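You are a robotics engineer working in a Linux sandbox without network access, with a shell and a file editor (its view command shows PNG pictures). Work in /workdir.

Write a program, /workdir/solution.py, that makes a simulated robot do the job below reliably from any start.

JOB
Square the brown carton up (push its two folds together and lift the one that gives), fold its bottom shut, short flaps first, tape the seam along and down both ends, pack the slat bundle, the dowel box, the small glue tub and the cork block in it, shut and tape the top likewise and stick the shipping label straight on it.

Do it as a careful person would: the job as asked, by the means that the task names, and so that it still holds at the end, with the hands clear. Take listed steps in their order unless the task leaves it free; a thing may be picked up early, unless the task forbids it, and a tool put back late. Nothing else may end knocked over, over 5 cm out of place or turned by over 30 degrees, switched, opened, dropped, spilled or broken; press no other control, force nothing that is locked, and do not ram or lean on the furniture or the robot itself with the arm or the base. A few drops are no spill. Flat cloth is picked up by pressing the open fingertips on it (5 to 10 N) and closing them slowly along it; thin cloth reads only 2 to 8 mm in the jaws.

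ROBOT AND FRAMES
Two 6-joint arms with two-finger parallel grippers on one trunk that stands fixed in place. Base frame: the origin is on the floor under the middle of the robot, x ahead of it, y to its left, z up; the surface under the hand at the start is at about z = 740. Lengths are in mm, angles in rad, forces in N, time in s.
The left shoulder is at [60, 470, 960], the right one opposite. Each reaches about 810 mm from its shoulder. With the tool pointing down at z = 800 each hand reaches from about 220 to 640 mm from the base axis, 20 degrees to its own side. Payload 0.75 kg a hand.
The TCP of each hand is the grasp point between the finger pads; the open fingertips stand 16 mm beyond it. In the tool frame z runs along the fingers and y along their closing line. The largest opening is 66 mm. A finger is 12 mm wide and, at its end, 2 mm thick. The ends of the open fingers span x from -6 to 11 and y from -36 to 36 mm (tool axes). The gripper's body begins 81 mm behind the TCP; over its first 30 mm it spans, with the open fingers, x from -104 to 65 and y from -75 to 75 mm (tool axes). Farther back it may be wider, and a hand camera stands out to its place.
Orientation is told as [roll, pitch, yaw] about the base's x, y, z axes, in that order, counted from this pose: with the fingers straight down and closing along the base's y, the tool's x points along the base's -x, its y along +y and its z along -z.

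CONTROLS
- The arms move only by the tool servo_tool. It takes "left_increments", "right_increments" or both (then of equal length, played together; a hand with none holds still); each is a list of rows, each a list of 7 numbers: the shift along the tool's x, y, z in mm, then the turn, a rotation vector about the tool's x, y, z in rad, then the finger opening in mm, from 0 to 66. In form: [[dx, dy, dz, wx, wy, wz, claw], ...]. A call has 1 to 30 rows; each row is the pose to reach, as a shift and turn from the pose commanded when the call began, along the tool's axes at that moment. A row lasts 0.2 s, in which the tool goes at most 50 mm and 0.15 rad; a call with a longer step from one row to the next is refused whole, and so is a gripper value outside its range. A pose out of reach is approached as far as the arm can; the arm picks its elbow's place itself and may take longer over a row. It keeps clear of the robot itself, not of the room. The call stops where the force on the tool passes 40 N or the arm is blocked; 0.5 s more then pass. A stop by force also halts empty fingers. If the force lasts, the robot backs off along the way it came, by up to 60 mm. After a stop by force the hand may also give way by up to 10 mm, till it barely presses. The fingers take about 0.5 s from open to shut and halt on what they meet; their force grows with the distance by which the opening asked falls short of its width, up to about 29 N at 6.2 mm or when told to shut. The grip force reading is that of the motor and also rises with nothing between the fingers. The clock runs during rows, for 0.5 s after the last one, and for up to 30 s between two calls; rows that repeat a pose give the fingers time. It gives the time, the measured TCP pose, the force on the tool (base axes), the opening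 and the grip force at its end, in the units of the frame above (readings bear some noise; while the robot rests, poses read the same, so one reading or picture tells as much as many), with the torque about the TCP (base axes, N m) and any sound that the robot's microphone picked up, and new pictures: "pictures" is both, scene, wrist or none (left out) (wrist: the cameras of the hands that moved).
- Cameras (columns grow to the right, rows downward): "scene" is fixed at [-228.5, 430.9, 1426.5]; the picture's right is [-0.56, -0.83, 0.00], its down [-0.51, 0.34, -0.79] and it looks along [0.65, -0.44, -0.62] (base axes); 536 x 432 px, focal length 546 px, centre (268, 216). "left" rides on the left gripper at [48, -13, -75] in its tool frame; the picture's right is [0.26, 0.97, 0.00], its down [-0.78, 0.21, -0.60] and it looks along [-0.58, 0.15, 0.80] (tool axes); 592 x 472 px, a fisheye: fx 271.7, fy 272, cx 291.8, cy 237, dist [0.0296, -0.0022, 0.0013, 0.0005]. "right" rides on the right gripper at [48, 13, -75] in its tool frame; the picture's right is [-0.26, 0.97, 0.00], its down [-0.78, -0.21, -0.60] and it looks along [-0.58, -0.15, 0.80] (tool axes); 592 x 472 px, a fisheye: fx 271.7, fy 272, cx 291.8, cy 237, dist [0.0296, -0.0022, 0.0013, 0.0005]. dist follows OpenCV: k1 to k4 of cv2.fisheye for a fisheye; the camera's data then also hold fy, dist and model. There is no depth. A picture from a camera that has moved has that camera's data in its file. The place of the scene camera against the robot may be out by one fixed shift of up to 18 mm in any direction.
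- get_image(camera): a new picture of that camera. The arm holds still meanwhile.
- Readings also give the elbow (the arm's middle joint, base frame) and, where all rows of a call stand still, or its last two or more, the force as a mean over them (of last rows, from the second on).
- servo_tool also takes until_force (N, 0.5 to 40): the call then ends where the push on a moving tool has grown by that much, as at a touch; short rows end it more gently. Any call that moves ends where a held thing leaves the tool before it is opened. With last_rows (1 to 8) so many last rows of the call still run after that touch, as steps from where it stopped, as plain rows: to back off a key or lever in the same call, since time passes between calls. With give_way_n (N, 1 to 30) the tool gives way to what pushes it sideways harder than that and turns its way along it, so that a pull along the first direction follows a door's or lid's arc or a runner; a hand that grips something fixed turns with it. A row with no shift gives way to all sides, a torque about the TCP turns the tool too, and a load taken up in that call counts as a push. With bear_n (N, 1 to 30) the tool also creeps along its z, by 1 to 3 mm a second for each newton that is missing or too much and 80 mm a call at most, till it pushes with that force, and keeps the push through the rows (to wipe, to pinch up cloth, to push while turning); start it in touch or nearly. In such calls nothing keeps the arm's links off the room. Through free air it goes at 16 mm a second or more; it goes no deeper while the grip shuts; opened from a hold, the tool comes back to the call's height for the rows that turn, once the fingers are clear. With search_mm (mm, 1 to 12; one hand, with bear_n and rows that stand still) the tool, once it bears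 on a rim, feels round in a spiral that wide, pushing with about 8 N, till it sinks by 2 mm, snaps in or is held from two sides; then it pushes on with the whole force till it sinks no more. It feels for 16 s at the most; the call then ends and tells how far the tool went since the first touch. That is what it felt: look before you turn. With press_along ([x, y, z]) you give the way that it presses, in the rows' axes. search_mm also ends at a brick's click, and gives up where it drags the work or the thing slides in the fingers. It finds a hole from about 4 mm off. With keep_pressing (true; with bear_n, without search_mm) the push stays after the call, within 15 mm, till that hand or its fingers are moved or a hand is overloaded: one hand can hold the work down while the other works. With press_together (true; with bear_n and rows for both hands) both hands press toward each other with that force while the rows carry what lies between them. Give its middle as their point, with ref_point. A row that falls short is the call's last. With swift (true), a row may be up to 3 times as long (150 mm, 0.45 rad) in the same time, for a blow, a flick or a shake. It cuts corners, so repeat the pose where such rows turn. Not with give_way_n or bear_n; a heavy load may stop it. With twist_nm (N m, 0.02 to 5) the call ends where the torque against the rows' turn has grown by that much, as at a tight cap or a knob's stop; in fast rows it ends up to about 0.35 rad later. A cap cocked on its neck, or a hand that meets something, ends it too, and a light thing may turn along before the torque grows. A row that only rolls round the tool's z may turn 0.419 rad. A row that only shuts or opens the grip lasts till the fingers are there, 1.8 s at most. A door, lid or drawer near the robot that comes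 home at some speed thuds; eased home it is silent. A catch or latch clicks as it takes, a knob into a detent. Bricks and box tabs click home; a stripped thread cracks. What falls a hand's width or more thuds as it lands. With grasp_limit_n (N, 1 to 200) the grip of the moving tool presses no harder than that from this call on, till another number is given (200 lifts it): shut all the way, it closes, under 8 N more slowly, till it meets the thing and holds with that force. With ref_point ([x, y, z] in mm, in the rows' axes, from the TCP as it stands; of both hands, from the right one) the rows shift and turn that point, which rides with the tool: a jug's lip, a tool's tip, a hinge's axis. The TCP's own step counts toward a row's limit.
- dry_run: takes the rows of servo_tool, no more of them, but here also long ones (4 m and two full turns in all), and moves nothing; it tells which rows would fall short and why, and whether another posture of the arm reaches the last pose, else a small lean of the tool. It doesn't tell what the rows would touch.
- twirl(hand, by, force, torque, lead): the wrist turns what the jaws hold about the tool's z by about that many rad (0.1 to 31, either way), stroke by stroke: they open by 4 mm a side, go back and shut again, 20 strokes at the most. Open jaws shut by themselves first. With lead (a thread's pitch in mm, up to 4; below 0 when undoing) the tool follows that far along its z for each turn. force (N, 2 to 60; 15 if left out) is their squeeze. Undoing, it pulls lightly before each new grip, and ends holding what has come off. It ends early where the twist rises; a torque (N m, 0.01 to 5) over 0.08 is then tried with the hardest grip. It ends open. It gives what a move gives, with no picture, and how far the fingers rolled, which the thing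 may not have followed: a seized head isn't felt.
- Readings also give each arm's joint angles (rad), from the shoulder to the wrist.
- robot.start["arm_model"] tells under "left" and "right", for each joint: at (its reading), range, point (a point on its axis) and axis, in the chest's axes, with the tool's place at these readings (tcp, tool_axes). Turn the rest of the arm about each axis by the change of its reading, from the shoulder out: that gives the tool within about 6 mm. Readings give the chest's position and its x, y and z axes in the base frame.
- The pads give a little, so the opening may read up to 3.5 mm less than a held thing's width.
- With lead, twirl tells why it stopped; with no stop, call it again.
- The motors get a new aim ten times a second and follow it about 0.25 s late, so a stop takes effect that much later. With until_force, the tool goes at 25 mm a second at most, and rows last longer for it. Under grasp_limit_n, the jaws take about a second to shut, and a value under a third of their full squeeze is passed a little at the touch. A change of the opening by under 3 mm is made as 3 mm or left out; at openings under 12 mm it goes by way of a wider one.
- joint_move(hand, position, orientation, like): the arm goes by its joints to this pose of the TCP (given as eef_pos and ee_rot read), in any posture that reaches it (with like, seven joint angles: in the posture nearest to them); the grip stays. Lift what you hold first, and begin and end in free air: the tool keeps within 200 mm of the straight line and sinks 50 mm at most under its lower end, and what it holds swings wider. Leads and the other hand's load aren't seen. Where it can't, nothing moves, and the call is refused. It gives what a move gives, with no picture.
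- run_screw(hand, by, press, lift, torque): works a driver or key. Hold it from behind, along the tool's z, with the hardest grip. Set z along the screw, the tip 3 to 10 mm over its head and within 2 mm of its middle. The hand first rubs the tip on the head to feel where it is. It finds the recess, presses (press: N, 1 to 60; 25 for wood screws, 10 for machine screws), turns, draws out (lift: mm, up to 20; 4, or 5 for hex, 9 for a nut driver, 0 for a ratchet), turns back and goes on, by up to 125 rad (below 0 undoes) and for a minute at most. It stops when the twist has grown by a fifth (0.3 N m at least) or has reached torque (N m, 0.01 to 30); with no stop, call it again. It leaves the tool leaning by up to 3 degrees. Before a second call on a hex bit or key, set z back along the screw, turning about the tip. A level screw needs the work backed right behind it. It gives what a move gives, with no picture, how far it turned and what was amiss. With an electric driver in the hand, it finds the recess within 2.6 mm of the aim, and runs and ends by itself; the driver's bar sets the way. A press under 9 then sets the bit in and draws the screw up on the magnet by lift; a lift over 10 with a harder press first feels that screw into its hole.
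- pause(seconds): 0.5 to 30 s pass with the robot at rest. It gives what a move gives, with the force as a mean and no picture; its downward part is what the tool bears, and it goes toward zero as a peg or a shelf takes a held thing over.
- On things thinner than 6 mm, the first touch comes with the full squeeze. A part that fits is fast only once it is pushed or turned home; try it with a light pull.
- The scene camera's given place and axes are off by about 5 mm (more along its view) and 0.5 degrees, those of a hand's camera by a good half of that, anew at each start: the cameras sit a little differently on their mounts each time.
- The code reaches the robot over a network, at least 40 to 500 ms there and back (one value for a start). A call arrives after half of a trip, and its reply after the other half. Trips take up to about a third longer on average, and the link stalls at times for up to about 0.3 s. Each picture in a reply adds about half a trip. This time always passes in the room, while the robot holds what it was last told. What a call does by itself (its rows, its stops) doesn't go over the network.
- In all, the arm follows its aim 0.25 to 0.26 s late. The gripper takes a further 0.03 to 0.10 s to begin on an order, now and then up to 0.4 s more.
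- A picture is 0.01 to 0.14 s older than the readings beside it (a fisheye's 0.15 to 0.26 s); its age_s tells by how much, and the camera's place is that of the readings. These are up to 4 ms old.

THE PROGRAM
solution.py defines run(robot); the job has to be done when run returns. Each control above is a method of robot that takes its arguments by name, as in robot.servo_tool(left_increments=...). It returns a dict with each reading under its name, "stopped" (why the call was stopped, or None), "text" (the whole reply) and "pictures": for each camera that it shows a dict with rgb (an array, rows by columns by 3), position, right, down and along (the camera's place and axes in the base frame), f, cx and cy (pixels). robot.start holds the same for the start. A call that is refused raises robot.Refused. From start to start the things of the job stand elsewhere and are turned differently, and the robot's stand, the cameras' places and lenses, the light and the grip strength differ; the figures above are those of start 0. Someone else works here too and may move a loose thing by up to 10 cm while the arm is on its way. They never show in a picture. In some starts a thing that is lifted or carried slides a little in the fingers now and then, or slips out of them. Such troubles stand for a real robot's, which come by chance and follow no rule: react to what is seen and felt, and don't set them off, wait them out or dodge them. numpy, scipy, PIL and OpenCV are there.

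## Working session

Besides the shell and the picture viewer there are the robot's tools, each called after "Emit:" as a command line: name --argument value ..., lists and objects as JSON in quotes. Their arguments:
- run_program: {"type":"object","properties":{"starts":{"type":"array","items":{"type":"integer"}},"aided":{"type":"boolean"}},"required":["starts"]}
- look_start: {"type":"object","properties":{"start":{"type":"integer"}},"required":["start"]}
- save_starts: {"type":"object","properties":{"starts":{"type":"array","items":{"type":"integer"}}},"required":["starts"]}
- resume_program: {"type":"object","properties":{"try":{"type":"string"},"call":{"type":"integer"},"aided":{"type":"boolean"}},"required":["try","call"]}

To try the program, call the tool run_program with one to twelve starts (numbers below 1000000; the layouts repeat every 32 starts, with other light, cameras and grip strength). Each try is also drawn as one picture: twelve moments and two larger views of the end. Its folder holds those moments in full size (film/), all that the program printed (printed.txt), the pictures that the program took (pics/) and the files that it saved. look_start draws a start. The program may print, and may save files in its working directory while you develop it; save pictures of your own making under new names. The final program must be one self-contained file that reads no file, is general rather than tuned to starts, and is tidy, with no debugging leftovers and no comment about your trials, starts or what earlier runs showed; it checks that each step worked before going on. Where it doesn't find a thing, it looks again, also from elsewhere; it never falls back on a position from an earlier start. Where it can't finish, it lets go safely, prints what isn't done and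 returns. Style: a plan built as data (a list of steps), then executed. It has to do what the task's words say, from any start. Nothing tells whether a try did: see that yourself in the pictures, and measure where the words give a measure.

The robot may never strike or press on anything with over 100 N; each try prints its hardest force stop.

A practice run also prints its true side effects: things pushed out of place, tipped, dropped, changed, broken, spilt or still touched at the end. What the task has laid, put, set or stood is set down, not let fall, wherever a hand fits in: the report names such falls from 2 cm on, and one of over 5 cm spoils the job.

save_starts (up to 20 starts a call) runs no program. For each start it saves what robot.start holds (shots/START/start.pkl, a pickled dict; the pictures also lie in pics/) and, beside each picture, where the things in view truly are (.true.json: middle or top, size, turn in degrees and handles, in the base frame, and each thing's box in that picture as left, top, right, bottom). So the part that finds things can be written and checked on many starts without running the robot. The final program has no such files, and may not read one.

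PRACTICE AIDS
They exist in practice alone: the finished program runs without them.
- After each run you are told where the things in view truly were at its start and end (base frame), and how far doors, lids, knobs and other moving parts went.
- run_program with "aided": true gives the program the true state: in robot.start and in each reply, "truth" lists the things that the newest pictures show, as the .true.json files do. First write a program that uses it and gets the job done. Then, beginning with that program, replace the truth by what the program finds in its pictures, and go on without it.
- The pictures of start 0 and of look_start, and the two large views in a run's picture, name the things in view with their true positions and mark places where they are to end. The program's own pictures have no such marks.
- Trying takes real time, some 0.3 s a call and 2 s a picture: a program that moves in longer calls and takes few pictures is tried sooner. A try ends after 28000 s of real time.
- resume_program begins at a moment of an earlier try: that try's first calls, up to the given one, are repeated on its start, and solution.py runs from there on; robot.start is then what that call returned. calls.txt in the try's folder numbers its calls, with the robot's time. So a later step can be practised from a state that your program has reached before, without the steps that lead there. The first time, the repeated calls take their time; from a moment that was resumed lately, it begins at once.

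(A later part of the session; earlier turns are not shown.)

```bash
cd /workdir && cat src/f_moves.py src/g_sight.py
```

```text
# ---------------------------------------------------------------- hand poses

PACK_LEAN = 25
FOLD_STYLES = list(itertools.product((0, 12, -12, 24, -24), (0, 180)))


def attitude(tilt=0.0, lean=0.0, roll=0.0):
    """A hand from above, tilted toward +y, and leaning toward its camera so that the pads' edges lead."""
    return rot(X, -tilt) @ rot(Z, roll) @ DOWN @ rot(Y, -lean)


def finger_at(p, R, side, opening, edge=0.0):
    """The tool pose that puts the tip of the finger on that side at p."""
    return pose(p, R) @ shift(-edge, -np.sign(R[:, 1] @ side) * opening / 2, -TIP)


def on_flap(carton, i, angle, radius, along, R, opening, off=0.0):
    """The waypoint at which the outer fingertip holds a flap at this angle against its crease."""
    hinge, face = carton.hinge(i), rot(X, angle)
    edge = np.interp(face[:, 1] @ R[:, 0], (-0.1, 0.1), (9, -6))
    T = hinge @ finger_at(face @ (along, BOARD / 2 + off, radius), R, Y, opening, edge)
    force = 0.0 if off else (450, 300)[i % 2] / radius * np.clip((angle - carton.flaps[i]) / 25, 0, 1)
    return T, opening, -force * hinge[:3, :3] @ face[:, 1]


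def raised(waypoint, height):
    return (shift(0, 0, height) @ waypoint[0], *waypoint[1:])


def backed(waypoint, distance):
    return waypoint[0] @ shift(0, 0, -distance), waypoint[1], 0 * Z


def watch_paths(arm, target, distance, side):
    """Tool poses from which the hand's camera sees the target from about this side, clear of the fingers."""
    paths = []
    for aside, slope, roll in itertools.product((0, 30, -30, 60, -60), (55, 42, 70), (0, 180, 90, -90)):
        out = rot(Z, heading(side) + aside) @ rot(Y, -slope) @ X
        R = axes(-out, x=-Z) @ rot(Z, roll) @ rot(Y, 12)
        paths.append([(pose(target + distance * out, R) @ shift(-arm.mount[:3, 3]), 66.0)])
    return paths


def lying(ground, corner):
    """The carton on its front wall, whose middle is at the ground pose, with its bottom toward the robot."""
    middle = (0, -WIDTH / 2 * cosd(corner), BOARD + WIDTH / 2 * sind(corner))
    return Carton(ground @ pose(middle, axes(-X, y=Z)), corner)


def ground_of(carton):
    return planar(*carton.walls()[2][0][:2, 3], heading(carton.T[:3, 0]) + 90, TABLE)


def swivelled(ground, share=1.0):
    """The ground pose, turned about the left fold if the right arm would be too soft in pushing on the other one."""
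    askew = heading(ground[:, 0])
    return ground @ turn(Z, -share * askew * (askew > 10), LENGTH / 2 * Y)


def arc_force(angle):
    """The forces inward and downward that raise the right fold and keep the fingertip in its groove."""
    down, moment = np.interp(angle, (12, 32, 58, 95), (2, 6, 9, 10)), np.interp(angle, (12, 32, 95), (200, 400, 550))
    return ((down * cosd(angle) + moment / WIDTH) / sind(angle), down) if angle < 100 else (0, 5)


def on_low_fold(ground, angle, style, off=0.0, up=0.0):
    """The waypoint at which closed fingers bar the way of the left fold: on the table until the wall is steep."""
    inward, down = arc_force(angle)
    height, weight = (1, 6) if angle < 50 else (8, 0)
    tip = (0, LENGTH / 2 + 2 + height / 4 + off, height + up)
    T = ground @ tip_at(tip, attitude(np.interp(angle, (45, 85), (32, 45)), *style))
    return T, 0.0, (off == 0) * (-(inward + 0.3 * down) * ground[:3, 1] - weight * Z)


def on_high_fold(ground, angle, style, off=0.0, up=0.0):
    """The waypoint at which the pad of the outer finger bears on the lying carton's right fold."""
    inward, down = arc_force(angle)
    fold = (0, -LENGTH / 2 - 2 - WIDTH * cosd(angle) - off, 4 + WIDTH * sind(angle) + up)
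    T = ground @ finger_at(fold, attitude(-np.interp(angle, (0, 100), (15, 40)), *style), -Y, 66)
    return T, 66.0, (off == 0) * (inward * ground[:3, 1] - down * Z)


def swivel_paths(grounds):
    """For the left and the right hand, ways to take the flat carton through these ground poses."""
    stops = [(grounds[0], 45), *((ground, 0) for ground in grounds), (grounds[-1], 45)]
    return [[[on_fold(ground, 2, style, 8, up) for ground, up in stops] for style in FOLD_STYLES]
            for on_fold in (on_low_fold, on_high_fold)]


def squaring_paths(stages):
    """For the left and the right hand, ways to take the lying carton through these ground poses and corner angles."""
    lows, highs = [], []
    barred, end = [stage for stage in stages[1:] if stage[1] < 100], stages[-1][0]
    for style in FOLD_STYLES:
        lows.append([on_low_fold(*stages[0], style, 8, up) for up in (45, 0)]
                    + [on_low_fold(*stage, style) for stage in barred]
                    + [on_low_fold(*barred[-1], style, *away) for away in ((45, 18), (100, 55), (170, 90))])
        highs.append([on_high_fold(*stages[0], style, 8, up) for up in (45, 0)]
                     + [on_high_fold(*stage, style) for stage in (*stages[1:], (end, 120), (end, 104))]
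                     + [on_high_fold(end, angle, style, 0.1, up) for angle, up in ((104, 0), (95, 2), (88, 20), (84, 70))])
    return lows, highs


def short_flap_paths(carton, i, angles):
    paths = []
    for spin, roll in itertools.product((0, 20, -20), (0, 180)):
        def at(angle, off=0.0):
            tilt, normal = np.interp(angle, (0, 45), (22, 28)), rot(X, angle)[:, 1]
            R = rot(normal, np.interp(angle, (0, 60), (spin, 0))) @ attitude(tilt, 7, roll)
            return on_flap(carton, i, angle, 58, 0, R, 28.0, off)

        paths.append([raised(at(angles[0], 9), 25), at(angles[0], 8), *map(at, angles)])
    return paths


def lever_paths(carton, i):
    """Astride a long flap, one fingertip folds the near short flap down; then the hand tips the long flap over it.

    The last seven waypoints lead away again, first inward, lest the fingertip jam between the two flaps.
    """
    paths, side, rest = [], 1 - i, carton.flaps[3]
    for leans in ((30, 44), (38, 44)) if i == 0 else ((30, 30), (22, 22), (36, 38)):
        def at(angle, inward, tilt, opening, off=0.0):
            radial, normal = vec(sind(angle), 0, cosd(angle)), vec(-cosd(angle), 0, sind(angle))
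            tip = vec(-LENGTH / 2 - 2, -inward, -BOARD) + 36 * radial + (2 + off) * normal
            force = 0.0 if off else 8 * np.clip((angle - rest) / 25, 0, 1)
            R = attitude(-tilt, np.interp(tilt, (0, 44), leans), 90 * i)
            return carton.hinge(i) @ finger_at(tip * (side, 1, 1), R, -Y, opening, 9), opening, -force * Z

        paths.append([raised(at(rest, 22, 0, 44.0, 6), height) for height in (80, 40)]
                     + [at(rest, 12, 0, 26.0, 8), *(at(angle, 12, 0, 26.0) for angle in np.linspace(rest, 94, 4)),
                        at(94, 11, 10, 16.0), at(94, 9, 25, 12.0), at(94, 8, 44 + i, 12.0)]
                     + [at(92, 16, 42, 22.0, 1), at(92, 23, 32, 34.0, 1), at(92, 27, 15, 44.0, 1), at(92, 27, 0, 50.0, 1)]
                     + [raised(at(rest, 27, 0, 50.0, 8), height) for height in (0, 40, 80)])
    return paths


def front_flap_paths(carton, angles):
    """Ways to fold the front flap right opposite the other hand, so that the carton does not turn."""
    return [[raised(on_flap(carton, 2, angles[0], 54, 66, R, 0.0, 14), height) for height in (20, 0)]
            + [on_flap(carton, 2, angle, 54 - aside, 66 - aside, R, 0.0)
               for angle, aside in zip(angles, np.interp(angles, (50, 90), (0, 18)))]
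            for R in (attitude(10, 48, -60), attitude(25, 45, -60), attitude(10, 55, -80), attitude(10, 42, -45))]


def back_flap_paths(carton, angles):
    """Ways to fold the back flap that end with a fingertip on either side of the seam."""
    paths = []
    for first, last in itertools.product((0, 20, -20, 35, -35), (0, -20)):
        def at(angle, off=0.0):
            spin, tilt = np.interp(angle, (20, 80), (first, last)), np.interp(angle, (0, 45, 90), (22, 30, 22))
            return on_flap(carton, 0, angle, 60, -70, rot(rot(X, angle)[:, 1], spin) @ attitude(tilt), 30.0, off=off)

        hold = carton.T @ tip_at((-74, 0, HEIGHT / 2 + 5), attitude(0, 30))
        paths.append([raised(at(angles[0], 12), 30), at(angles[0], 10), *map(at, angles),
                      (hold, 32.0, -9 * Z), (hold, 32.0, -18 * Z)])
    return paths


def pin_paths(carton):
    """Ways for closed fingers to pin the shut carton to the table, beside the tape's track."""
    return [[(carton.T @ finger_at((-15, 60, HEIGHT / 2 + height), rot(Z, side) @ attitude(0, 44), Y, 0, 9),
              0.0, -force * Z) for height, force in ((30, 0), (2, 0), (2, 16))] for side in (-90, -70, -110, -50)]


def gun_paths(T):
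    holds = [T @ turn(Z, yaw, GUN_HOLD[:3, 3]) @ GUN_HOLD for yaw in (0, 4, -4, 8, -8, 12, -12)]
    return [[(shift(0, 0, height) @ hold, 44.0) for height in (110, 30, 0)] for hold in holds]


def roller_at(carton, grip, x, z, tilt, push_x=0.0, push_z=0.0):
    """The waypoint that puts the roller at this place in the seam's plane and undoes half of the gun's droop."""
    R = axes(-Y, x=vec(sind(tilt), 0, -cosd(tilt))) @ blend(GUN_HOLD, inv(grip), 0.5)[:3, :3]
    return carton.T @ pose((x, 0, z), R) @ shift(-apply(grip, ROLLER)), 0.0, carton.T[:3, :3] @ (push_x, 0, push_z)


def pinch_paths(cartons, bend):
    """Ways to carry the carton through these poses by one of its long flaps, which at first is bent outward."""
    paths = []
    for spin, i, side in itertools.product((0, 20, -20, 35, -35, 45, -45), (0, 2), (1, -1)):
        hold = pose((0.6 * spin, 0, FLAP - 20), rot(Y, spin) @ axes(-Z, y=side * Y))
        flaps = [carton.hinge(i) @ turn(X, carton.flaps[i]) for carton in cartons]
        poses = [T @ hold for T in (flaps[0] @ turn(X, -bend, hold[:3, 3]), *flaps[1:])]
        paths.append([(poses[0] @ shift(0, 0, -58), 32.0), *((T, 0.0) for T in poses),
                      (poses[-1] @ shift(0, 0, -70), 32.0)])
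    return paths


def squeeze_path(cartons, side, opening, slant, roll=None):
    """Fingertips on a long wall while the carton turns over. They grip only when square to it: then they roll along."""
    path = []
    for n, carton in enumerate(cartons):
        stage, out = min(n, len(cartons) - 1 - n), side * carton.T[:3, 1]
        way = slant[0] * Z + slant[1] * np.cross(out, Z)
        if roll is None:
            R = axes(-out - way, x=Z)
        else:
            R = axes(-out - way * (stage < 2), x=carton.T[:3, 2]) @ rot(Z, roll)
        tip = apply(carton.T, -30 * Z) + out * (WIDTH / 2 + BOARD + 1) + (16 * out + 25 * Z) * (stage == 0)
        path.append((tip_at(tip - R[:, 0] * 9 * (roll is None), R), opening, -13.0 * (stage > 0) * out))
    return path


def shove_paths(cartons):
    """Ways for both fingertips to push the shut carton through these poses by its front wall."""
    return [[(carton.T @ tip_at((0, -WIDTH / 2 - off, up), rot(Y, spin) @ attitude(-tilt, 0, roll)), 66.0)
             for carton, off, up in zip(cartons, (30, 30, 11, 11), (80, 0, 0, 0))]
            for spin, tilt, roll in itertools.product((0, 25, -25), (20, 32), (90, -90))]


def top_hold(name, lean, offset=0.0):
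    """The tool pose, in an item's axes, that holds it by its sides."""
    return tip_at((offset, 0, SIZES[name][2] / 2 - 15), attitude(0, lean))


def grasp_paths(name, T, lean, askew, offset=0.0):
    """Ways down to an item; the hand may come so many degrees askew, since the item then turns into the grip."""
    paths = []
    skews = itertools.product((0, 8, -8, 16, -16, 23, -23), (0, 10, -10))
    skews = sorted((skew for skew in skews if norm(skew) <= askew), key=norm)
    for (tilt, yaw), side in itertools.product(skews, range(0, 360, 30 if name == "tub" else 180)):
        hold = T @ turn(Z, side) @ pose((offset, 0, 0), rot(Z, yaw) @ rot(X, tilt)) @ top_hold(name, lean)
        paths.append([(shift(0, 0, height) @ hold, 66.0) for height in (75, 28, 0)])
    return paths


def stow_path(carton, name, column, row, below, offset):
    """The way into the carton: a long item enters end first, and the hand's rail tilts clear of the short flap."""
    path = []
    for height in (175 - below, 130, 100, 80, 55, 25, 0):
        pitch = np.interp(height, (50, 100), (0, 30)) * (name == "slat")
        inward = 0.25 * pitch or np.interp(height + below, (70, 150), (0, row))
        rest = BOARD * 1.5 - HEIGHT / 2 + below + SIZES[name][2] / 2
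        spot = carton.T @ shift(column, inward - row, rest + 5 + height) @ turn(Y, -column / 5.5) @ turn(Z, -90)
        path.append((spot @ top_hold(name, PACK_LEAN - pitch, offset), 0.0))
    return path


def label_holds():
    """Tool poses, in the label's axes, that pinch the end that overhangs the feeder's bar."""
    return [tip_at((-26 * sind(side), -42 - 11.5 * sind(side) ** 2, 0), rot(Z, -side) @ rot(X, -slope) @ axes(Y, y=up * Z))
            @ shift(-2.5, 0, 0)
            for slope in (15, 25, 33) for side in (0, 30, -30, 55, -55, 80, -80, -95) for up in (1, -1)]


def label_paths(T, holds):
    """Ways in to the label's end from the side and then straight up with it."""
    return [[(shift(-40 * unit((T @ hold)[:3, 2] * (1, 1, 0))) @ T @ hold, 26.0), (T @ hold, 26.0),
             (shift(0, 0, 90) @ T @ hold, 0.0)] for hold in holds]


def press_paths(T, spots):
    """Ways to press both fingertips on each of these spots of the label."""
    return [[(T @ tip_at((x, y, height), R) @ shift(-6, 0, 0), 22.0, -force * Z)
             for x, y in spots for height, force in ((14, 0), (1, 0), (1, 14), (1, 14), (1, 0), (14, 0))]
            for R in (attitude(0, lean, roll) for lean in (8, 30, 45) for roll in (0, 180, -45, 135, -90, 90, 45, -135))]


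# ---------------------------------------------------------------- seeing

# Log ratios of red to green and of green to blue in per cent, counted from those of the table. The robot is grey.
TINTS = dict(grey=(-8, -11), slate=(-20, -23), blue=(-36, -40), green=(-50, 14), mint=(-29, -3), table=(0, 0),
             tan=(5, 16), orange=(20, 48), red=(58, 0))
COLOURS = [*TINTS, "white"]
CARD = "tan orange"
TABLE_AREA = (490, 0), (340, 720)

# The height of each thing's middle over the table, and the boxes that it shows. A flat square stands for a disc.
LOOKS = dict(
    leaflet=(4, [("white", (15, 0, 0), (30, 420, 0))]),
    carton=(0, [(CARD, (0, -75, 5), (241, 370, 10))]),
    gun=(29, [("red", (-88, -17, 0), (129, 20, 26)), ("red", (35, 8, 27), (74, 74, 0)),
              ("orange red", (35, 8, 24), (110, 110, 0))]),
    feeder=(75, [("white", (0, 0, 0), (76, 114, 0)), ("slate blue white", (0, 26, -38), (120, 118, 74))]),
    slat=(15, [("blue slate", (0, 0, 0), (42, 46, 30)), ("tan orange white blue slate", (0, 0, 0), (140, 46, 30))]),
    dowel=(17, [("green mint", (0, 0, 0), (85, 52, 34))]),
    tub=(17, [("red", (0, 0, 17), (55, 55, 0))]),
    cork=(14, [(CARD, (0, 0, 0), (90, 50, 28))]),
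    label=(0, [("white", (0, 0, 0), (76, 114, 0))]))

# Places along and above the carton's middle that the tape has to cover: far wall, seam, near wall.
TAPE_TRACK = [(117, 8), (117, 32), *((x, 50) for x in np.linspace(93, -93, 7)), (-117, 32), (-117, 8)]


def shades_of(view):
    """For each pixel its two tints and its log brightness, in per cent."""
    red, green, blue = cv2.split(100 * np.log(cv2.GaussianBlur(view.rgb.astype(np.float32), (0, 0), 0.6) + 6))
    return cv2.merge([red - green, green - blue, green])


def sample(image, uv, how=cv2.INTER_LINEAR):
    values = cv2.remap(image, uv.reshape(len(uv), -1, 2).astype(np.float32), None, how)
    return values.reshape(uv.shape[:-1] + image.shape[2:])


def ground_grid(middle, half, pitch):
    xs, ys = (np.arange(m - h, m + h, pitch) for m, h in zip(middle, half))
    return np.stack(np.meshgrid(xs, ys, TABLE, indexing="ij"), -1)[:, :, 0]


def table_tint(views, points):
    shades = np.array([sample(shades_of(view), view.project(points)) for view in views])
    return np.median(shades[shades[..., 2] > np.percentile(shades[..., 2], 95) - 45], 0)[:2]


def classify(view, tint):
    """Gives each pixel of the view the number of its colour."""
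    view.shades = shades_of(view)
    tints = cv2.GaussianBlur(view.shades[..., :2], (0, 0), 0.8) - tint
    view.colours = np.argmin([((tints - t) ** 2).sum(2) for t in np.float32([*TINTS.values()])], 0).astype(np.uint8)
    view.colours[(view.colours < 2) & (view.shades[..., 2] > 505.0 + 25 * view.colours)] = COLOURS.index("white")
    view.colours[view.shades[..., 2] + view.shades[..., 0] < 350] = COLOURS.index("grey")
    return view


def among(colours, names):
    return np.array([colour in names.split() for colour in COLOURS])[colours]


def colour_map(views, grid, names, screens=()):
    """For each point the share of the views that show one of these colours; near and steep views count most."""
    votes, total, screens = 0, 0, Solids(screens)
    for view in views:
        colours, sight = sample(view.colours, view.project(grid), cv2.INTER_NEAREST), view.eye - grid
        shown = (colours > 0) & ~screens.hide(grid.reshape(-1, 3), view.eye).reshape(colours.shape)
        weight = shown * (300 * sight[..., 2] / norm(sight) ** 2) ** 4
        votes, total = votes + weight * among(colours, names), total + weight
    return np.float32(votes / (total + 1e-4))


def search(views, looks, near=None, turns=(), screens=(), pitch=4.0):
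    """The likeliest poses of a thing: anywhere on the table, or near a pose and turned from it by one of these."""
    height, parts = looks
    if near is None:
        grid, yaws = ground_grid(*TABLE_AREA, pitch), np.arange(-180, 180, 7.5)
    else:
        grid, yaws = ground_grid(near[:2, 3], (130 + parts[0][2][0],) * 2, pitch), heading(near[:, 0]) + turns
    scores = np.zeros((len(yaws), *grid.shape[:2]))
    for names, centre, size in parts:
        seen = colour_map(views, grid + (height + centre[2] + size[2] / 2) * Z, names, screens)
        span = pitch * ((norm(vec(*centre[:2])) + norm(vec(*size[:2])) / 2 + 24) // pitch)
        around = ground_grid((pitch / 2, pitch / 2), (span + pitch / 2,) * 2, pitch)
        for score, yaw in zip(scores, yaws):
            local = (around @ rot(Z, yaw) - centre)[..., :2]
            out = norm(local) - size[0] / 2 if size[0] == size[1] else (abs(local) - vec(*size[:2]) / 2).max(2)
            inside, rim = out < 0, (out >= 0) & (out < 16)
            score += cv2.filter2D(seen, -1, inside / inside.sum() - rim / rim.sum(), borderType=cv2.BORDER_REPLICATE)
    for _ in range(3):
        k, i, j = np.unravel_index(scores.argmax(), scores.shape)
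        if scores[k, i, j] > 0.12 * len(parts):
            yield planar(*grid[i, j, :2], yaws[k], TABLE + height)
        scores[:, norm(grid - grid[i, j]) < 40] = -1


def edge_pieces(size):
    """Pairs of points that cut the edges of a box, or the rim of a disc, into short pieces."""
    if size[0] == size[1]:
        lines = [np.array([size[0] / 2 * vec(cosd(a), sind(a), 0) for a in range(0, 361, 15)])]
    else:
        corners = np.unique(CORNERS * size, axis=0)
        lines = [np.linspace(a, b, int(np.sqrt(norm(a - b))))
                 for a, b in itertools.combinations(corners, 2) if (a != b).sum() == 1 and norm(a - b) > 12]
    return np.concatenate([np.stack([line[:-1], line[1:]], 1) for line in lines])


def visible(view, points, solids):
    return view.frames(points) & ~solids.hide(points, view.eye) & (view.past_robot(points) > -8)


def find_edges(view, pieces, inner, names, blur):
    """Looks across the pieces for edges that have one of these colours on their inner side.

    Gives for each piece the direction across it, how far off its edge is, how sure that is and whether it is in view.
    """
    middles, ends = pieces.mean(1), view.project(pieces)
    across = unit(np.cross(pieces[:, 1] - pieces[:, 0], middles - view.eye))
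    across *= np.where(((middles - inner) * across).sum(1) < 0, -1, 1)[:, None]
    stride = view.project(middles + across) - view.project(middles)
    step = np.maximum(0.9 / np.maximum(norm(stride), 0.01), blur / 4)[:, None]
    offsets = np.arange(-13, 14) * step
    uv = np.linspace(ends[:, 0], ends[:, 1], 5, axis=1)[:, None] + (offsets[..., None] * stride[:, None])[:, :, None]
    shades, colours = sample(view.shades, uv), sample(view.colours, uv, cv2.INTER_NEAREST)
    contrast = norm(np.median(shades[:, 2:] - shades[:, :-2], 2) * (1.5, 2, 1))
    before, peak, after = contrast[:, 1:-3], contrast[:, 2:-2], contrast[:, 3:-1]
    offsets = offsets[:, 3:-3] + step * (after - before) / np.maximum(4 * peak - 2 * before - 2 * after, 1e-3)
    weights = (peak >= np.maximum(before, after)) * peak ** 4 / (peak ** 4 + 10.0 ** 4)
    open_view = (colours > 0) | (view.past_robot(middles) > 10)[:, None, None]
    weights *= among(colours[:, :-6], names).mean(2) * (0.15 + 0.85 * open_view[:, 6:].mean(2))
    weights *= np.exp(-0.5 * offsets ** 2 / (blur ** 2 + step ** 2))
    sure = weights.sum(1)
    shown = open_view[:, 9:18].mean((1, 2)) > 0.7
    return across / np.hypot(blur, step), (weights * offsets).sum(1) / (sure + 1e-6) / np.hypot(blur, step[:, 0]), sure, shown


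def fit(views, model, spread, names, screens, blurs, start=0.0):
    """Moves the boxes that model(x) gives onto the edges in the views; x is expected within spread of zero.

    Gives a score, the share of the edges that were found, and x.
    """
    x, boxes = spread * 0 + start, model(spread * 0)
    local = [edge_pieces(size) for _, size in boxes]
    owner, local = np.repeat(range(len(boxes)), list(map(len, local))), np.concatenate(local)

    def place(x):
        boxes = model(x)
        T = np.array([T for T, _ in boxes])[owner]
        return local @ T[:, :3, :3].transpose(0, 2, 1) + T[:, None, :3, 3], T[:, :3, 3], boxes

    for n, blur in enumerate(blurs):
        pieces, inner, boxes = place(x)
        middles, solids = pieces.mean(1), Solids([*boxes, *screens])
        if n % 4 == 0:
            motion = np.stack([place(x + e)[0].mean(1) - middles for e in np.eye(len(x))], -1)
        A, b, found, missed = np.diag(spread ** -2.0), -x / spread ** 2, 0, 0
        for view in views:
            k = visible(view, middles, solids)
            if k.any():
                across, off, sure, shown = find_edges(view, pieces[k], inner[k], names, blur)
                J = np.einsum("ni,nij->nj", across, motion[k])
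                JW = J.T * sure / (sure + 0.3)
                A, b = A + JW @ J, b + JW @ off
                found, missed = found + np.minimum(sure, 1)[shown].sum(), missed + np.maximum(1 - sure, 0)[shown].sum()
        x = x + 1.2 * np.linalg.solve(A, b)
    return found - missed / 2 - 2 * np.log1p((x / spread) ** 2).sum(), found / (found + missed + 8), x


def colour_misses(views, boxes, names, screens):
    """For each box, how many of its points are seen neither white nor in its own colours, and how many at all."""
    counts, screens = np.zeros((2, len(boxes))), Solids(screens)
    for i, ((T, size), own) in enumerate(zip(boxes, names)):
        shares = [(0.3,) if side == min(size) else (-0.33, 0, 0.33) for side in size]
        points = apply(T, size * list(itertools.product(*shares)))
        for view in views:
            colours = sample(view.colours, view.project(points), cv2.INTER_NEAREST)
            colours = colours[((colours > 0) | (view.past_robot(points) > 10)) & visible(view, points, screens)]
            counts[:, i] += (~among(colours, own + " white")).sum(), len(colours)
    return counts


def best(fits):
    return max(fits, key=lambda result: result[0], default=(0, 0, None))


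def fit_thing(views, name, T, spread, screens=()):
    """The score, the share of edges found and the pose of the thing's best match near T."""
    def model(x):
        return [(T @ nudge(x) @ shift(*middle), vec(*size)) for _, middle, size in LOOKS[name][1]]

    names = [own for own, _, _ in LOOKS[name][1]]
    score, share, x = fit(views, model, spread, " ".join(names), screens, (6, 5, 4, 3, 2, 1.5, 1.2, 1.2))
    steep = [view for view in views if unit(view.eye - T[:3, 3]) @ T[:3, 2] > 0.55]
    wrong, seen = colour_misses(steep, model(x), names, screens)
    likely = (wrong < 0.7 * seen + 1).all()
    return score - 100 * (not likely), share * likely, T @ nudge(x)


def fit_carton(views, carton, spread, screens=()):
    """Likewise for the carton; the spread is that of its place (3), attitude (3), corner and upper flaps (4)."""
    def varied(x):
        T = shift(carton.T[:3, 3]) @ nudge(x) @ pose(R=carton.T[:3, :3])
        return Carton(T, carton.corner + x[6], carton.flaps + np.r_[x[7:], np.zeros(4)])

    def fits(starts, blurs):
        for start in starts:
            score, share, x = fit(views, lambda x: varied(x).boxes(), spread, CARD, screens, blurs, start)
            wrong, _ = colour_misses(views, varied(x).boxes(), itertools.repeat(CARD), screens)
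            yield score - 2 * wrong.sum(), share, x

    coarse, fine, each = (9, 7, 5, 4, 3, 2, 1.5, 1.5), (5, 3, 2, 1.5), np.eye(len(spread))
    match = best(fits([0], coarse))
    for i in np.flatnonzero(spread[:7] > 5):
        if match[1] < 0.55:
            match = best([match, *fits([match[2] + k * spread * each[i] for k in (-1.2, 1.2)], coarse)])
    for i in 7 + np.flatnonzero(spread[7:] > 5):
        changes = np.linspace(0, 90, 6) - carton.flaps[i - 7]
        starts = [match[2] + (change - match[2][i]) * each[i] for change in changes if abs(change) < 2.5 * spread[i]]
        match = best([match, *fits(starts, fine)])
    return *match[:2], varied(match[2])


def tape_contrast(views, carton):
    """For each place of the tape's track, how much more orange it is than the card on either side of it."""
    points = apply(carton.T, [[(x, y, z) for y in (-54, -44, 44, 54, -10, 0, 10)] for x, z in TAPE_TRACK])
    contrast, solids = np.zeros(len(points)), Solids(carton.boxes())
    for view in views:
        uv = view.project(points)
        orange, shown = sample(view.shades, uv)[..., :2].sum(2), sample(view.colours, uv, cv2.INTER_NEAREST) > 0
        shown &= visible(view, points.reshape(-1, 3), solids).reshape(shown.shape)
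        for i in np.flatnonzero(shown[:, :4].any(1) & shown[:, 4:].any(1)):
            card, tape = (np.median(orange[i, side][shown[i, side]]) for side in (slice(4), slice(4, 7)))
            contrast[i] = max(contrast[i], tape - card)
    return contrast
```

```bash
cd /workdir && cat src/h_state.py src/j_main.py; sed -n 1,330p src/i_steps.py
```

```text
# ---------------------------------------------------------------- what is known

RESTING = vec(12, 12, 2, 0.2, 0.2, 7)
ALOFT = vec(10, 10, 10, 4, 4, 6)
STOWED = vec(8, 8, 4, 3, 3, 6)
IN_HAND = vec(6, 1.5, 6, 2, 6, 2)
SEEN, SURE = 0.28, 0.36


def upright(T, height):
    return planar(*T[:2, 3], heading(T[:, 0]), height)


class Job:
    """The robot, and where the carton and the other things were last seen."""

    def __init__(self, link):
        self.robot = Robot(link)
        self.carton, self.mishaps, self.views = None, [], []
        self.things, self.homes = {}, {}
        self.held, self.first_grips, self.ways_back = {}, {}, {}
        self.tints, self.ground, self.bare = {}, None, None

    def find_all(self, views):
        """Finds the table's colour, height and extent, and the things on it; tells whether all were seen."""
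        grid = ground_grid(*TABLE_AREA, 10).reshape(-1, 3)
        bare = (abs(grid - (480, 0, TABLE)) < (170, 600, 1)).all(1)
        for arm in (*self.robot.arms, None):
            own = [view for view in views if view.arm is arm]
            if arm is None:
                bare &= colour_map([view for view in views if view.arm], grid, "table") > 0.8
            self.tints[arm] = table_tint(own, grid[bare])
            for view in own:
                classify(view, self.tints[view.arm])
        found = {}
        for name in ("leaflet", "carton", "gun", "feeder", *SIZES):
            _, share, found[name] = best(fit_thing(views, name, T, RESTING + 6 * np.eye(6)[2])
                                         for T in search(views, LOOKS[name]))
            print('  F', name, round(share, 2), end='')  #dev
            if share < SEEN:
                return False
        self.robot.level(np.median([TABLE + LOOKS[name][0] - T[2, 3] for name, T in found.items()]) * Z)
        found = {name: upright(T, TABLE + LOOKS[name][0]) for name, T in found.items()}
        for name in ("carton", "leaflet"):
            found[name] = found[name] @ turn(Z, 180 * (found[name][0, 0] < 0), LOOKS[name][1][0][1])
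        self.carton, self.things = lying(found.pop("carton"), 2), found
        corners = np.concatenate([apply(T, CORNERS * size) for T, size in self.boxes()])
        self.ground = cv2.convexHull(np.float32(corners[:, :2]))
        report_all(self, views)  #dev
        return True

    def boxes(self, without=None):
        return [box for name, T in self.things.items() if name != without for box in boxes_of(name, T)]

    def scene(self, carton=None, without=None):
        work = boxes_of(without, self.things[without]) if without in self.things else []
        return Scene((carton or self.carton).boxes() + work, self.boxes(without))

    def look(self, arm=None, balls=loaded_balls):
        view = self.robot.look(arm)
        view.robot_balls = np.concatenate([balls(one, one.joints + one.offset, one.width) for one in self.robot.arms])
        return view

    def glance(self, *arms, balls=loaded_balls):
        """Pictures from these hands and from the scene camera; balls tells what may be in their way."""
        return [classify(self.look(arm, balls), self.tints[arm]) for arm in (None, *arms)]

    def observe(self, *expected, spread=RESTING, corner=4, flaps=0):
        """Finds the carton near one of these states, of which the first is the likeliest.

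        Corner and flaps tell by how many degrees these angles are in doubt.
        """
        views = self.views = self.glance(*self.robot.arms)
        screens = self.boxes()
        spread, expected = np.r_[spread, corner, np.ones(4) + flaps], expected or [self.carton]

        def match(carton, T):
            score, share, found = fit_carton(views, carton.changed(T=T), spread, screens)
            return score + 15 * (carton is expected[0]), share, found

        fits = [match(carton, carton.T) for carton in expected]
        for carton in expected if best(fits)[1] < 0.5 else ():
            T, size = carton.hull()
            looks = T[2, 3] - TABLE, [(CARD, (0, 0, level * size[2]), size * (1, 1, 0)) for level in (-0.4, 0, 0.4)]
            fits += [match(carton, moved @ inv(T) @ carton.T)
                     for moved in search(views, looks, T, np.arange(-35, 36, 7), screens)]
        _, share, carton = best(fits)
        report_carton(self, views, expected, best(fits))  #dev
        require(share > SURE, "the carton is not where it should be")
        self.carton = carton.folded(90, 90, 90) if carton.shut else carton
        return self.carton

    def spot(self, name, views, anywhere=False):
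        """Looks for a thing near its last place; tells whether the views show it."""
        near, screens = self.things[name], [self.carton.hull(), *self.boxes(name)]
        turns = np.zeros(1) if name == "tub" else np.arange(-82.5, 91, 7.5)
        guesses = search(views, LOOKS[name], None if anywhere else near, turns, screens)
        guesses = [upright(near, TABLE + LOOKS[name][0]), *guesses]
        score, share, T = best(fit_thing(views, name, T, RESTING, screens) for T in guesses)
        report_thing(self, name, score, share, T)  #dev
        found = share > (SEEN if gap(T, guesses[0])[0] < 8 else SURE)
        if found:
            self.things[name] = T
        return found

    def hold(self, arm, name, grip):
        """Notes that the hand holds a thing at this pose in the tool's axes."""
        balls = box_balls(SIZES[name]) if name in SIZES else dict(gun=GUN_BALLS, label=LABEL_BALLS)[name]
        self.things.pop(name, None)
        self.held[arm], arm.load, arm.cargo = (name, grip), (WEIGHTS[name], grip[:3, 3]), placed(grip, balls)

    def take(self, arm, name, grip, way_back):
        """Notes that the hand has gripped a thing, and by which path it would put it back."""
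        self.hold(arm, name, grip)
        self.first_grips[arm], self.ways_back[arm] = grip, way_back

    def see_grip(self, arm):
        """Sees how the held thing has slid and turned between the pads, and gives its pose in the tool's axes."""
        (name, grip), views = self.held[arm], self.glance(arm, balls=arm_balls)
        score, share, T = fit_thing(views, name, arm.now @ grip, IN_HAND, self.carton.boxes())
        report_grip(self, arm, score, share, T)  #dev
        if share > SURE:
            slid = inv(arm.now @ grip) @ T
            self.hold(arm, name, grip @ pose(slid[:3, 3] * (X + Z), from_rotvec(rotvec(slid) * Y)))
        return self.held[arm][1]

    def let_go(self, arm, waypoint):
        name, grip = self.held.pop(arm)
        arm.load, arm.cargo = (0.0, 0 * Z), arm.cargo[:0]
        if name != "label":
            self.things[name] = arm.aim @ grip
        self.robot.go(arm, waypoint, hold=3)
        return name


# ---------------------------------------------------------------- plan

SHUTTING = [put_back, slide_to_work, fold_short_flaps, tuck_front_flap, fold_front_flap, fold_back_flap, tape_seam,
            put_back, check_tape]
PLAN = [
    ("find the things", [survey]),
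    ("make room for the carton", [put_back, make_room]),
    ("square the carton up", [swivel, square_up, stand_up]),
    ("shut and tape the bottom", SHUTTING),
    ("turn the carton over", [park, turn_over, park]),
    ("pack the slat bundle", [partial(pack, name="slat")]),
    ("pack the dowel box", [partial(pack, name="dowel")]),
    ("pack the glue tub", [partial(pack, name="tub")]),
    ("pack the cork block", [partial(pack, name="cork")]),
    ("shut and tape the top", SHUTTING),
    ("stick the label on", [park, take_label, tack_label]),
    ("press the label on", [press_label]),
    ("tidy up", [park, return_gun, park]),
]
TRIES = 4


def let_go_of_all(job):
    """Takes the hands off the work; what they still hold stays in them."""
    robot = job.robot
    for arm in robot.arms:
        if arm in job.held and arm.width < GRIP_WIDTHS.get(job.held[arm][0], 0) - 10:
            name = job.let_go(arm, 66.0)
            job.things[name] = upright(job.things[name], TABLE + LOOKS[name][0])
    robot.move({arm: [0 * Z] for arm in robot.arms})
    for arm in robot.arms:
        if arm not in job.held:
            if arm.load[0] or arm.opening:
                arm.load = (0.0, 0 * Z)
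                robot.go(arm, max(arm.opening, 32.0), hold=2)
            withdraw(robot, arm, 50)
        withdraw(robot, arm, 80, Z)


def start_afresh(job):
    """After a mishap, takes the hands away and finds out how the carton and the other things are now."""
    let_go_of_all(job)
    if job.carton:
        park(job)
        for arm in job.robot.arms:
            watch(job, arm, job.carton.T[:3, 3], 380)
        sprung = [job.carton.folded(*angles) for angles in ((0,), (60,), (80, 10, 52), (85, 52, 52))]
        job.observe(*job.mishaps or [job.carton, *sprung], corner=8)
        views = job.glance(*job.robot.arms)
        for name in set(job.things) - {"leaflet"}:
            job.spot(name, views)


def succeeds(job, title, steps):
    try:
        for step in steps:
            step(job)
    except Failure as failure:
        print(f"Trying to {title}: {failure}.")
        return False
    return True


def run(robot):
    job = Job(robot)
    for n, (title, steps) in enumerate(PLAN):
        if not any(succeeds(job, title, [start_afresh] * (attempt > 0) + steps) for attempt in range(TRIES)):
            succeeds(job, "let go", [let_go_of_all, put_back])
            print("Not done:", "; ".join(title for title, _ in PLAN[n:]))
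            return


# ---------------------------------------------------------------- steps

WORK_PLACE = planar(392, -65, -33)
PACK_PLACE = planar(388, 28, -26)
SURVEY = [(0.77, -0.03, 1.59, -0.14, 0.86, 0.88), (1.37, -0.2, 2.03, -1.02, 1.28, -1.73),
          (-0.17, 0.7, 0.85, 0.93, 1.87, -1.22), (-0.09, 0.35, 1.66, 1.17, 1.0, -1.04),
          (-0.44, -0.2, 2.4, 1.33, 1.08, -1.23), (-0.15, 0.55, 1.68, 1.53, 1.42, 1.19),
          (0.7, 0.15, 1.98, 1.29, -0.57, 2.6), (0.45, 0.1, 2.22, -1.01, -0.53, 2.23),
          (0.6, 0.45, 1.1, 0, 1.4, 0.6), (0.85, 0.3, 1.3, 0, 1.6, 0.85), (0, 0.45, 1.1, 0, 1.45, 0),
          (0, 0.1, 1.55, 0, 1.55, 0)]

# For each item: its place along the carton and toward its front, the height of what lies below, the grip's offset.
SLOTS = dict(slat=(-42, 0, 0, 36), dowel=(42, 26, 0, 10), tub=(-42, 36, 30, 0), cork=(42, 26, 34, 10))


def survey(job):
    """Looks around from many postures, which shows both how the arms truly stand and where the things are."""
    robot, views = job.robot, []
    for arm in robot.arms:
        robot.jump(arm, HOME)
    for aside in (0, 0.15, -0.15):
        for posture in (*SURVEY, HOME):
            robot.swing({arm: [posture + aside * vec(0, 0, 0, 0, 0, 4)] for arm in robot.arms}, hold=3)
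            views += [job.look(arm) for arm in robot.arms]
        views.append(job.look())
        if calibrate(robot, views) > 150 and job.find_all(views):
            return
        views.clear()
    raise Failure("not all things are to be seen")


def reach(job, options, cartons=(), without=None, enough=20.0):
    """Chooses a path for each arm and takes the hands to their first waypoints; gives the numbers of the paths."""
    robot = job.robot
    idle = [arm for arm in robot.arms if arm not in options]
    scenes = [job.scene(carton, without) for carton in cartons or [job.carton]]
    margin, picks = choose(options, scenes, *idle, enough=enough)
    print("  pick", round(margin, 1), *[f"{a.name[0]}{v[0]}" for a, v in (picks or {}).items()])  #dev
    if margin < float(os.environ.get('EX', -2)): explain(options, scenes, *idle)  #dev
    if margin < -2:
        raise Failure("the hands cannot get there")
    for arm, (number, postures) in picks.items():
        opening = options[arm][number][0][1]
        if opening < arm.opening:
            robot.go(arm, opening)
        travel(robot, arm, postures[0], job.scene())
        if opening > arm.opening:
            robot.go(arm, opening)
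    robot.settle(*picks, within=3)
    return {arm: number for arm, (number, _) in picks.items()}


def enter(job, arm, paths, **how):
    """Takes one hand to the start of the best of these paths, and gives that path."""
    return paths[reach(job, {arm: paths}, **how)[arm]]


def approach(job, ways, **how):
    """Takes the hands to the carton, looks at it again and gives their paths for where it is now.

    For a carton, ways gives the paths that are open to each arm and the states that it goes through.
    """
    for _ in range(4):
        planned = job.carton
        numbers = reach(job, *ways(planned), **how)
        if near(job.observe().T, planned.T):
            options = ways(job.carton)[0]
            return {arm: options[arm][number] for arm, number in numbers.items()}
    raise Failure("the carton does not stay in its place")


def margin_of(job, options, cartons=(None,), without=None, enough=20.0):
    return choose(options, [job.scene(carton, without) for carton in cartons], enough=enough)[0]


def near(A, B, distance=14, angle=5):
    return max(gap(A, B) / vec(distance, angle)) < 1


def park(job, *arms):
    for arm in arms or job.robot.arms:
        if abs(arm.q - HOME).max() > 0.1:
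            travel(job.robot, arm, HOME, job.scene())


def part(paths, first, last=None):
    return {arm: path[first:last] for arm, path in paths.items()}


def withdraw(robot, arm, distance=60, way=None):
    """Ends a push and draws the hand back, or the given way, as far as the arm easily can."""
    way = -arm.aim[:3, 2] if way is None else way
    poses = (shift(d * way) @ arm.aim for d in np.linspace(distance, 8, 8))
    robot.go(arm, 0 * Z, next((T for T in poses if continued(arm, arm.q, T) is not None), arm.aim), step=15, hold=1)


def watch(job, arm, target, distance=330, side=None):
    """Points the hand's camera at the target from this side, or else from the shoulder's, if the arm can."""
    paths = watch_paths(arm, target, distance, arm.shoulder - target if side is None else side)
    if arm not in job.held and choose({arm: paths}, [job.scene()], job.robot.other(arm))[0] > 10:
        enter(job, arm, paths)
        job.robot.go(arm, arm.aim)


def locate(job, arm, name):
    """Where a thing is now; if it is not seen at once, the hand goes to look for it."""
    last = job.things[name][:3, 3]
    for n, target in enumerate([None, last, *(last + rot(Z, a) @ (120 * X) for a in (0, 120, 240))]):
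        if n:
            watch(job, arm, target)
        if job.spot(name, job.glance(arm), anywhere=n > 1):
            return job.things[name]
    raise Failure(f"the {name} is not to be seen")


def at_work(height=HEIGHT / 2 + FLAP):
    return shift(0, 0, TABLE + height) @ WORK_PLACE


def at_packing():
    return Carton(shift(0, 0, TABLE + HEIGHT / 2 + 2) @ PACK_PLACE, 90, [0] * 4 + [90] * 4)


def work_room():
    """Balls that fill the room on the table in which the carton is going to stand."""
    return np.concatenate([placed(shift(0, 0, TABLE + 20) @ T, box_balls(vec(LENGTH + 14, WIDTH + 14, 40)))
                           for T in (WORK_PLACE, PACK_PLACE)])


def free_spot(job, name, taken, middle, yaws, rating):
    """A pose for the thing on the table, away from all else and from the taken balls, that is rated well."""
    T, balls = job.things[name], balls_of(name, np.eye(4))
    solids, spots = Solids([job.carton.hull(), *job.boxes(name)]), []
    for x, y, _ in ground_grid(middle, (160, 240), 25).reshape(-1, 3):
        if x > 335 and cv2.pointPolygonTest(job.ground, (x, y), True) > 25:
            for spot in (planar(x, y, yaw, T[2, 3]) for yaw in yaws):
                room = min(solids.distance(placed(spot, balls)), Solids(boxes_of(name, spot)).distance(taken), 45)
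                spots.append((room - norm(vec(x, y) - middle) / 12, room, spot))
    rated = ((min(room - 15, rating(spot)), spot) for _, room, spot in sorted(spots, key=lambda s: -s[0])[:50])
    margin, spot = max(rated, key=lambda r: r[0], default=(-np.inf, None))
    print('  spot', name, round(margin, 1), spot is not None and (spot[:2, 3].round(), round(heading(spot[:, 0]))))  #dev
    require(margin > -10, f"there is no free spot for the {name}")
    return spot


def move_item(job, name, taken):
    """Puts an item where it is out of the way and can be taken the way it is packed."""
    arm = job.robot.left
    T = locate(job, arm, name)

    def margin(T, lean, askew):
        return margin_of(job, {arm: grasp_paths(name, T, lean, askew)}, without=name, enough=8) - askew / 4

    lean, askew = max(itertools.product((35, 43, 50, 24, 12), (0, 13, 19, 26)), key=lambda style: margin(T, *style))
    print('  style', lean, askew)  #dev
    spot = free_spot(job, name, taken, (470, 380), range(0, 180, 45),
                     lambda T: min(margin(T, lean, 0), packing_margin(job, name, T, 0)))
    pick(job, arm, name, lambda T: grasp_paths(name, T, lean, askew), top_hold(name, lean))
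    set_down(job, arm, grasp_paths(name, shift(0, 0, 2) @ spot, lean, 0))
    locate(job, arm, name)


def packing_margin(job, name, T, askew):
    paths = grasp_paths(name, T, PACK_LEAN, askew, SLOTS[name][3])
    return margin_of(job, {job.robot.left: paths}, [at_packing()], name, enough=8)


def make_room(job):
    """Moves what lies where the carton is going to stand, or where the hands must get at its folds."""
    left, right = job.robot.arms
    grounds = [swivelled(ground_of(job.carton), share) for share in (0, 0.5, 1)]
    hands = [hand_balls(*on_fold(T, 2, (0, 0), 10)[:2]) for T in grounds for on_fold in (on_low_fold, on_high_fold)]
    sweeps = [placed(T @ shift(0, -67, 10), box_balls(vec(241, 370, 24))) for T in grounds if not near(T, grounds[0])]
    taken = np.concatenate([work_room() + (0, 0, 0, 12), *hands, *sweeps])

    def in_the_way(name):
        return Solids(boxes_of(name, job.things[name])).distance(taken) < 8

    def gun_margin(T):
        return min(margin_of(job, {right: gun_paths(T)}, [carton], "gun", 10) for carton in (job.carton, Carton(at_work(), 90)))

    for name in filter(in_the_way, SIZES):
        move_item(job, name, taken)
    if in_the_way("gun") or gun_margin(job.things["gun"]) < 5:
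        before_label = placed(job.things["feeder"], np.array([(0, -130, 0, 40)]))
        spot = free_spot(job, "gun", np.r_[taken, before_label], (540, -350), range(-45, 46, 15), gun_margin)
        take_gun(job)
        set_down(job, right, gun_paths(spot))
        locate(job, right, "gun")
    park(job)


def squeeze(job, force):
    inward = ground_of(job.carton)[:3, 1]
    job.robot.move(dict(zip(job.robot.arms, ([-force * inward - 7 * Z], [force * inward]))), hold=4)


def clamp(job, paths, height):
    """Pushes the folds together, with the right fingertip at this height over the table; tells whether they are held."""
    robot, inward = job.robot, ground_of(job.carton)[:3, 1]
    (left, low), (right, high) = ((arm, paths[arm][1][0]) for arm in robot.arms)
    robot.move({left: [shift(0, 0, 14) @ low], right: [shift(0, 0, 5) @ high]}, step=12, hold=2)
    robot.settle(left, right)
    robot.move({left: [(low, -7 * Z)], right: [(shift(0, 0, -10) @ high, -4 * Z)]}, step=4, hold=4)
    print('  touch', round(left.now[2, 3] - low[2, 3], 1), round(right.now[2, 3] - high[2, 3] + 9.2, 1))  #dev
    if left.now[2, 3] > low[2, 3] + 5 or right.now[2, 3] > high[2, 3] - 2:
        return False
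    level = right.now[2, 3] + height
    start = shift(0, 0, level - high[2, 3]) @ high
    robot.go(right, (start, 0 * Z), shift(16 * inward) @ start, step=5, hold=2)
    for _ in range(3):
        if abs(level - right.now[2, 3]) > 0.4:
            robot.go(right, shift((level - right.now[2, 3]) * Z + inward) @ right.aim, hold=1)
    squeeze(job, 9)
    print('  contact', round(right.now[2, 3] - level, 1), round((right.now - high - left.now + low)[:3, 3] @ inward, 1))  #dev
    return abs(right.now[2, 3] - level - 0.5) < 2.2 and (right.now - high - left.now + low)[:3, 3] @ inward < 27


def swivel(job):
    """Turns the flat carton between both hands if it lies too far askew to be pushed open."""
    robot = job.robot

    def ways(carton):
        grounds = [swivelled(ground_of(carton), share) for share in (0, 0, 0.33, 0.67, 1, 1)]
        return dict(zip(robot.arms, swivel_paths(grounds[1:-1]))), [lying(ground, 2) for ground in grounds]

    for _ in range(3):
        if job.carton.corner > 7 or heading(ground_of(job.carton)[:, 0]) <= 10:
            return
        paths = approach(job, ways)
        ground = ground_of(job.carton) @ shift(8 * Y)
        turns = [swivelled(ground, share) @ inv(ground) for share in np.linspace(0, clamp(job, paths, 6), 5)]
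        robot.move({arm: [(T @ arm.aim, T[:3, :3] @ arm.push) for T in turns] for arm in robot.arms}, step=8, hold=3)
        robot.move({arm: [0 * Z, *(turns[-1] @ T for T, _, _ in paths[arm][1::-1])] for arm in robot.arms}, step=10)
        job.observe(lying(turns[-1] @ ground, 2), lying(ground, 2))


def break_open(job, paths):
    """Pushes the folds together and lifts the right one, which gives only if it is pushed between its two boards."""
    robot, right, ground = job.robot, job.robot.right, ground_of(job.carton) @ shift(8 * Y)
    if clamp(job, paths, 8):
        robot.go(right, shift(0, 0, 24) @ right.aim, step=4, hold=1)
        for force in (18, 23):
            squeeze(job, force - 3)
            squeeze(job, force)
            if job.observe(lying(ground, 12), lying(ground @ turn(X, -4, LENGTH / 2 * Y), 2), corner=3).corner > 7:
                return True
        squeeze(job, 9)
        robot.go(right, shift(0, 0, -22) @ right.aim, step=4)
    robot.move({arm: [0 * Z, paths[arm][1], paths[arm][0]] for arm in robot.arms}, step=10)
    return False


def square_up(job):
    """Opens the lying carton well past square, since its creases spring back. Meanwhile it slides to the right."""
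    robot = job.robot
    left, right = robot.arms
    if job.carton.corner > 75:
        return
    flat = job.carton.corner < 7
    angles = [a for a in (20, 32, 45, 55, 63, 73, 83, 92, 105, 117, 129, 140) if a > job.carton.corner + 5]

    def ways(carton, slide):
        ground = ground_of(carton)
        stages = [(ground, 2 if flat else carton.corner)]
        stages += [(ground @ shift(0, 8 - np.interp(a, (max(angles[0], 63), 92), (0, slide)), 0), a) for a in angles]
        cartons = [lying(*stage) for stage in (stages[0], *stages)]
        cartons += [lying(stages[-1][0], angle) for angle in (120, 104, 104, 95, 88, 84)]
        return dict(zip(robot.arms, squaring_paths(stages))), cartons

    slide = max((130, 170, 90, 210, 50, 0),
                key=lambda slide: margin_of(job, *ways(job.carton, slide)) - abs(slide - 130 * flat) / 20)
    print('  slide', slide)  #dev
    for _ in range(5):
        paths = approach(job, lambda carton: ways(carton, slide))
        end = ground_of(ways(job.carton, slide)[1][-1])
        if not flat:
            robot.move(part(paths, 0, 2), step=10, hold=2)
            robot.settle(left, right)
        if not flat or break_open(job, paths):
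            break
        job.observe(lying(ground_of(job.carton), 2))
    else:
        raise Failure("the fold does not give")
    job.mishaps = [*(lying(end, corner) for corner in (84, 2, 20, 40, 62)), lying(ground_of(job.carton), 2)]
    last = len(paths[left]) - 3
    robot.move(part(paths, 2, last), step=7, hold=2)
    robot.move({left: [0 * Z], right: [-16 * Z + 2 * end[:3, 1]]}, hold=2)
    rel(job, '95', left, right)  #dev
    robot.go(left, *paths[left][last:], step=15)
    robot.go(right, *paths[right][last:-6], step=8, hold=6)
    robot.go(right, *paths[right][-6:], step=7, hold=2)
    require(job.observe(*job.mishaps, corner=7).corner > 75, "the carton springs back")


def stand_up(job):
    """Stands the lying carton on its top flaps at the work place."""
    if job.carton.T[2, 2] < 0.5:
        stages = ((0.15, 70), (0.4, 100), (0.7, 90), (1, 45), (1, 2))
        carry(job, [shift(0, 0, height) @ blend(job.carton.T, at_work(), t) for t, height in stages], bend=14)


def carry(job, poses, bend=0):
    """Pinches a long flap with the hand that is better placed and takes the carton through these poses."""
    robot = job.robot

    def ways(carton, arm):
        cartons = [carton.changed(T=T) for T in (carton.T, carton.T, *poses, poses[-1])]
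        return {arm: pinch_paths(cartons[1:-1], bend)}, cartons

    arm = max(robot.arms, key=lambda arm: margin_of(job, *ways(job.carton, arm)))
    park(job, robot.other(arm))
    path = approach(job, lambda carton: ways(carton, arm))[arm]
    job.mishaps = [job.carton, job.carton.changed(T=poses[-1])]
    robot.go(arm, path[0], path[1][0], step=15, hold=2)
    robot.go(arm, 0.0, hold=4)
    arm.load = (0.05, 0 * Z)
    robot.go(arm, *path[2:-2], step=14, hold=2)
    grip = inv(job.observe(job.carton.changed(T=poses[-2]), spread=ALOFT).T) @ arm.aim
    robot.go(arm, poses[-2] @ grip, step=10)
    robot.go(arm, poses[-1] @ grip, step=8, hold=2)
    arm.load = (0.0, 0 * Z)
    robot.go(arm, path[-1][1], hold=3)
    withdraw(robot, arm, 70)
    job.observe(job.carton.changed(T=poses[-1]))
    job.mishaps = []
```

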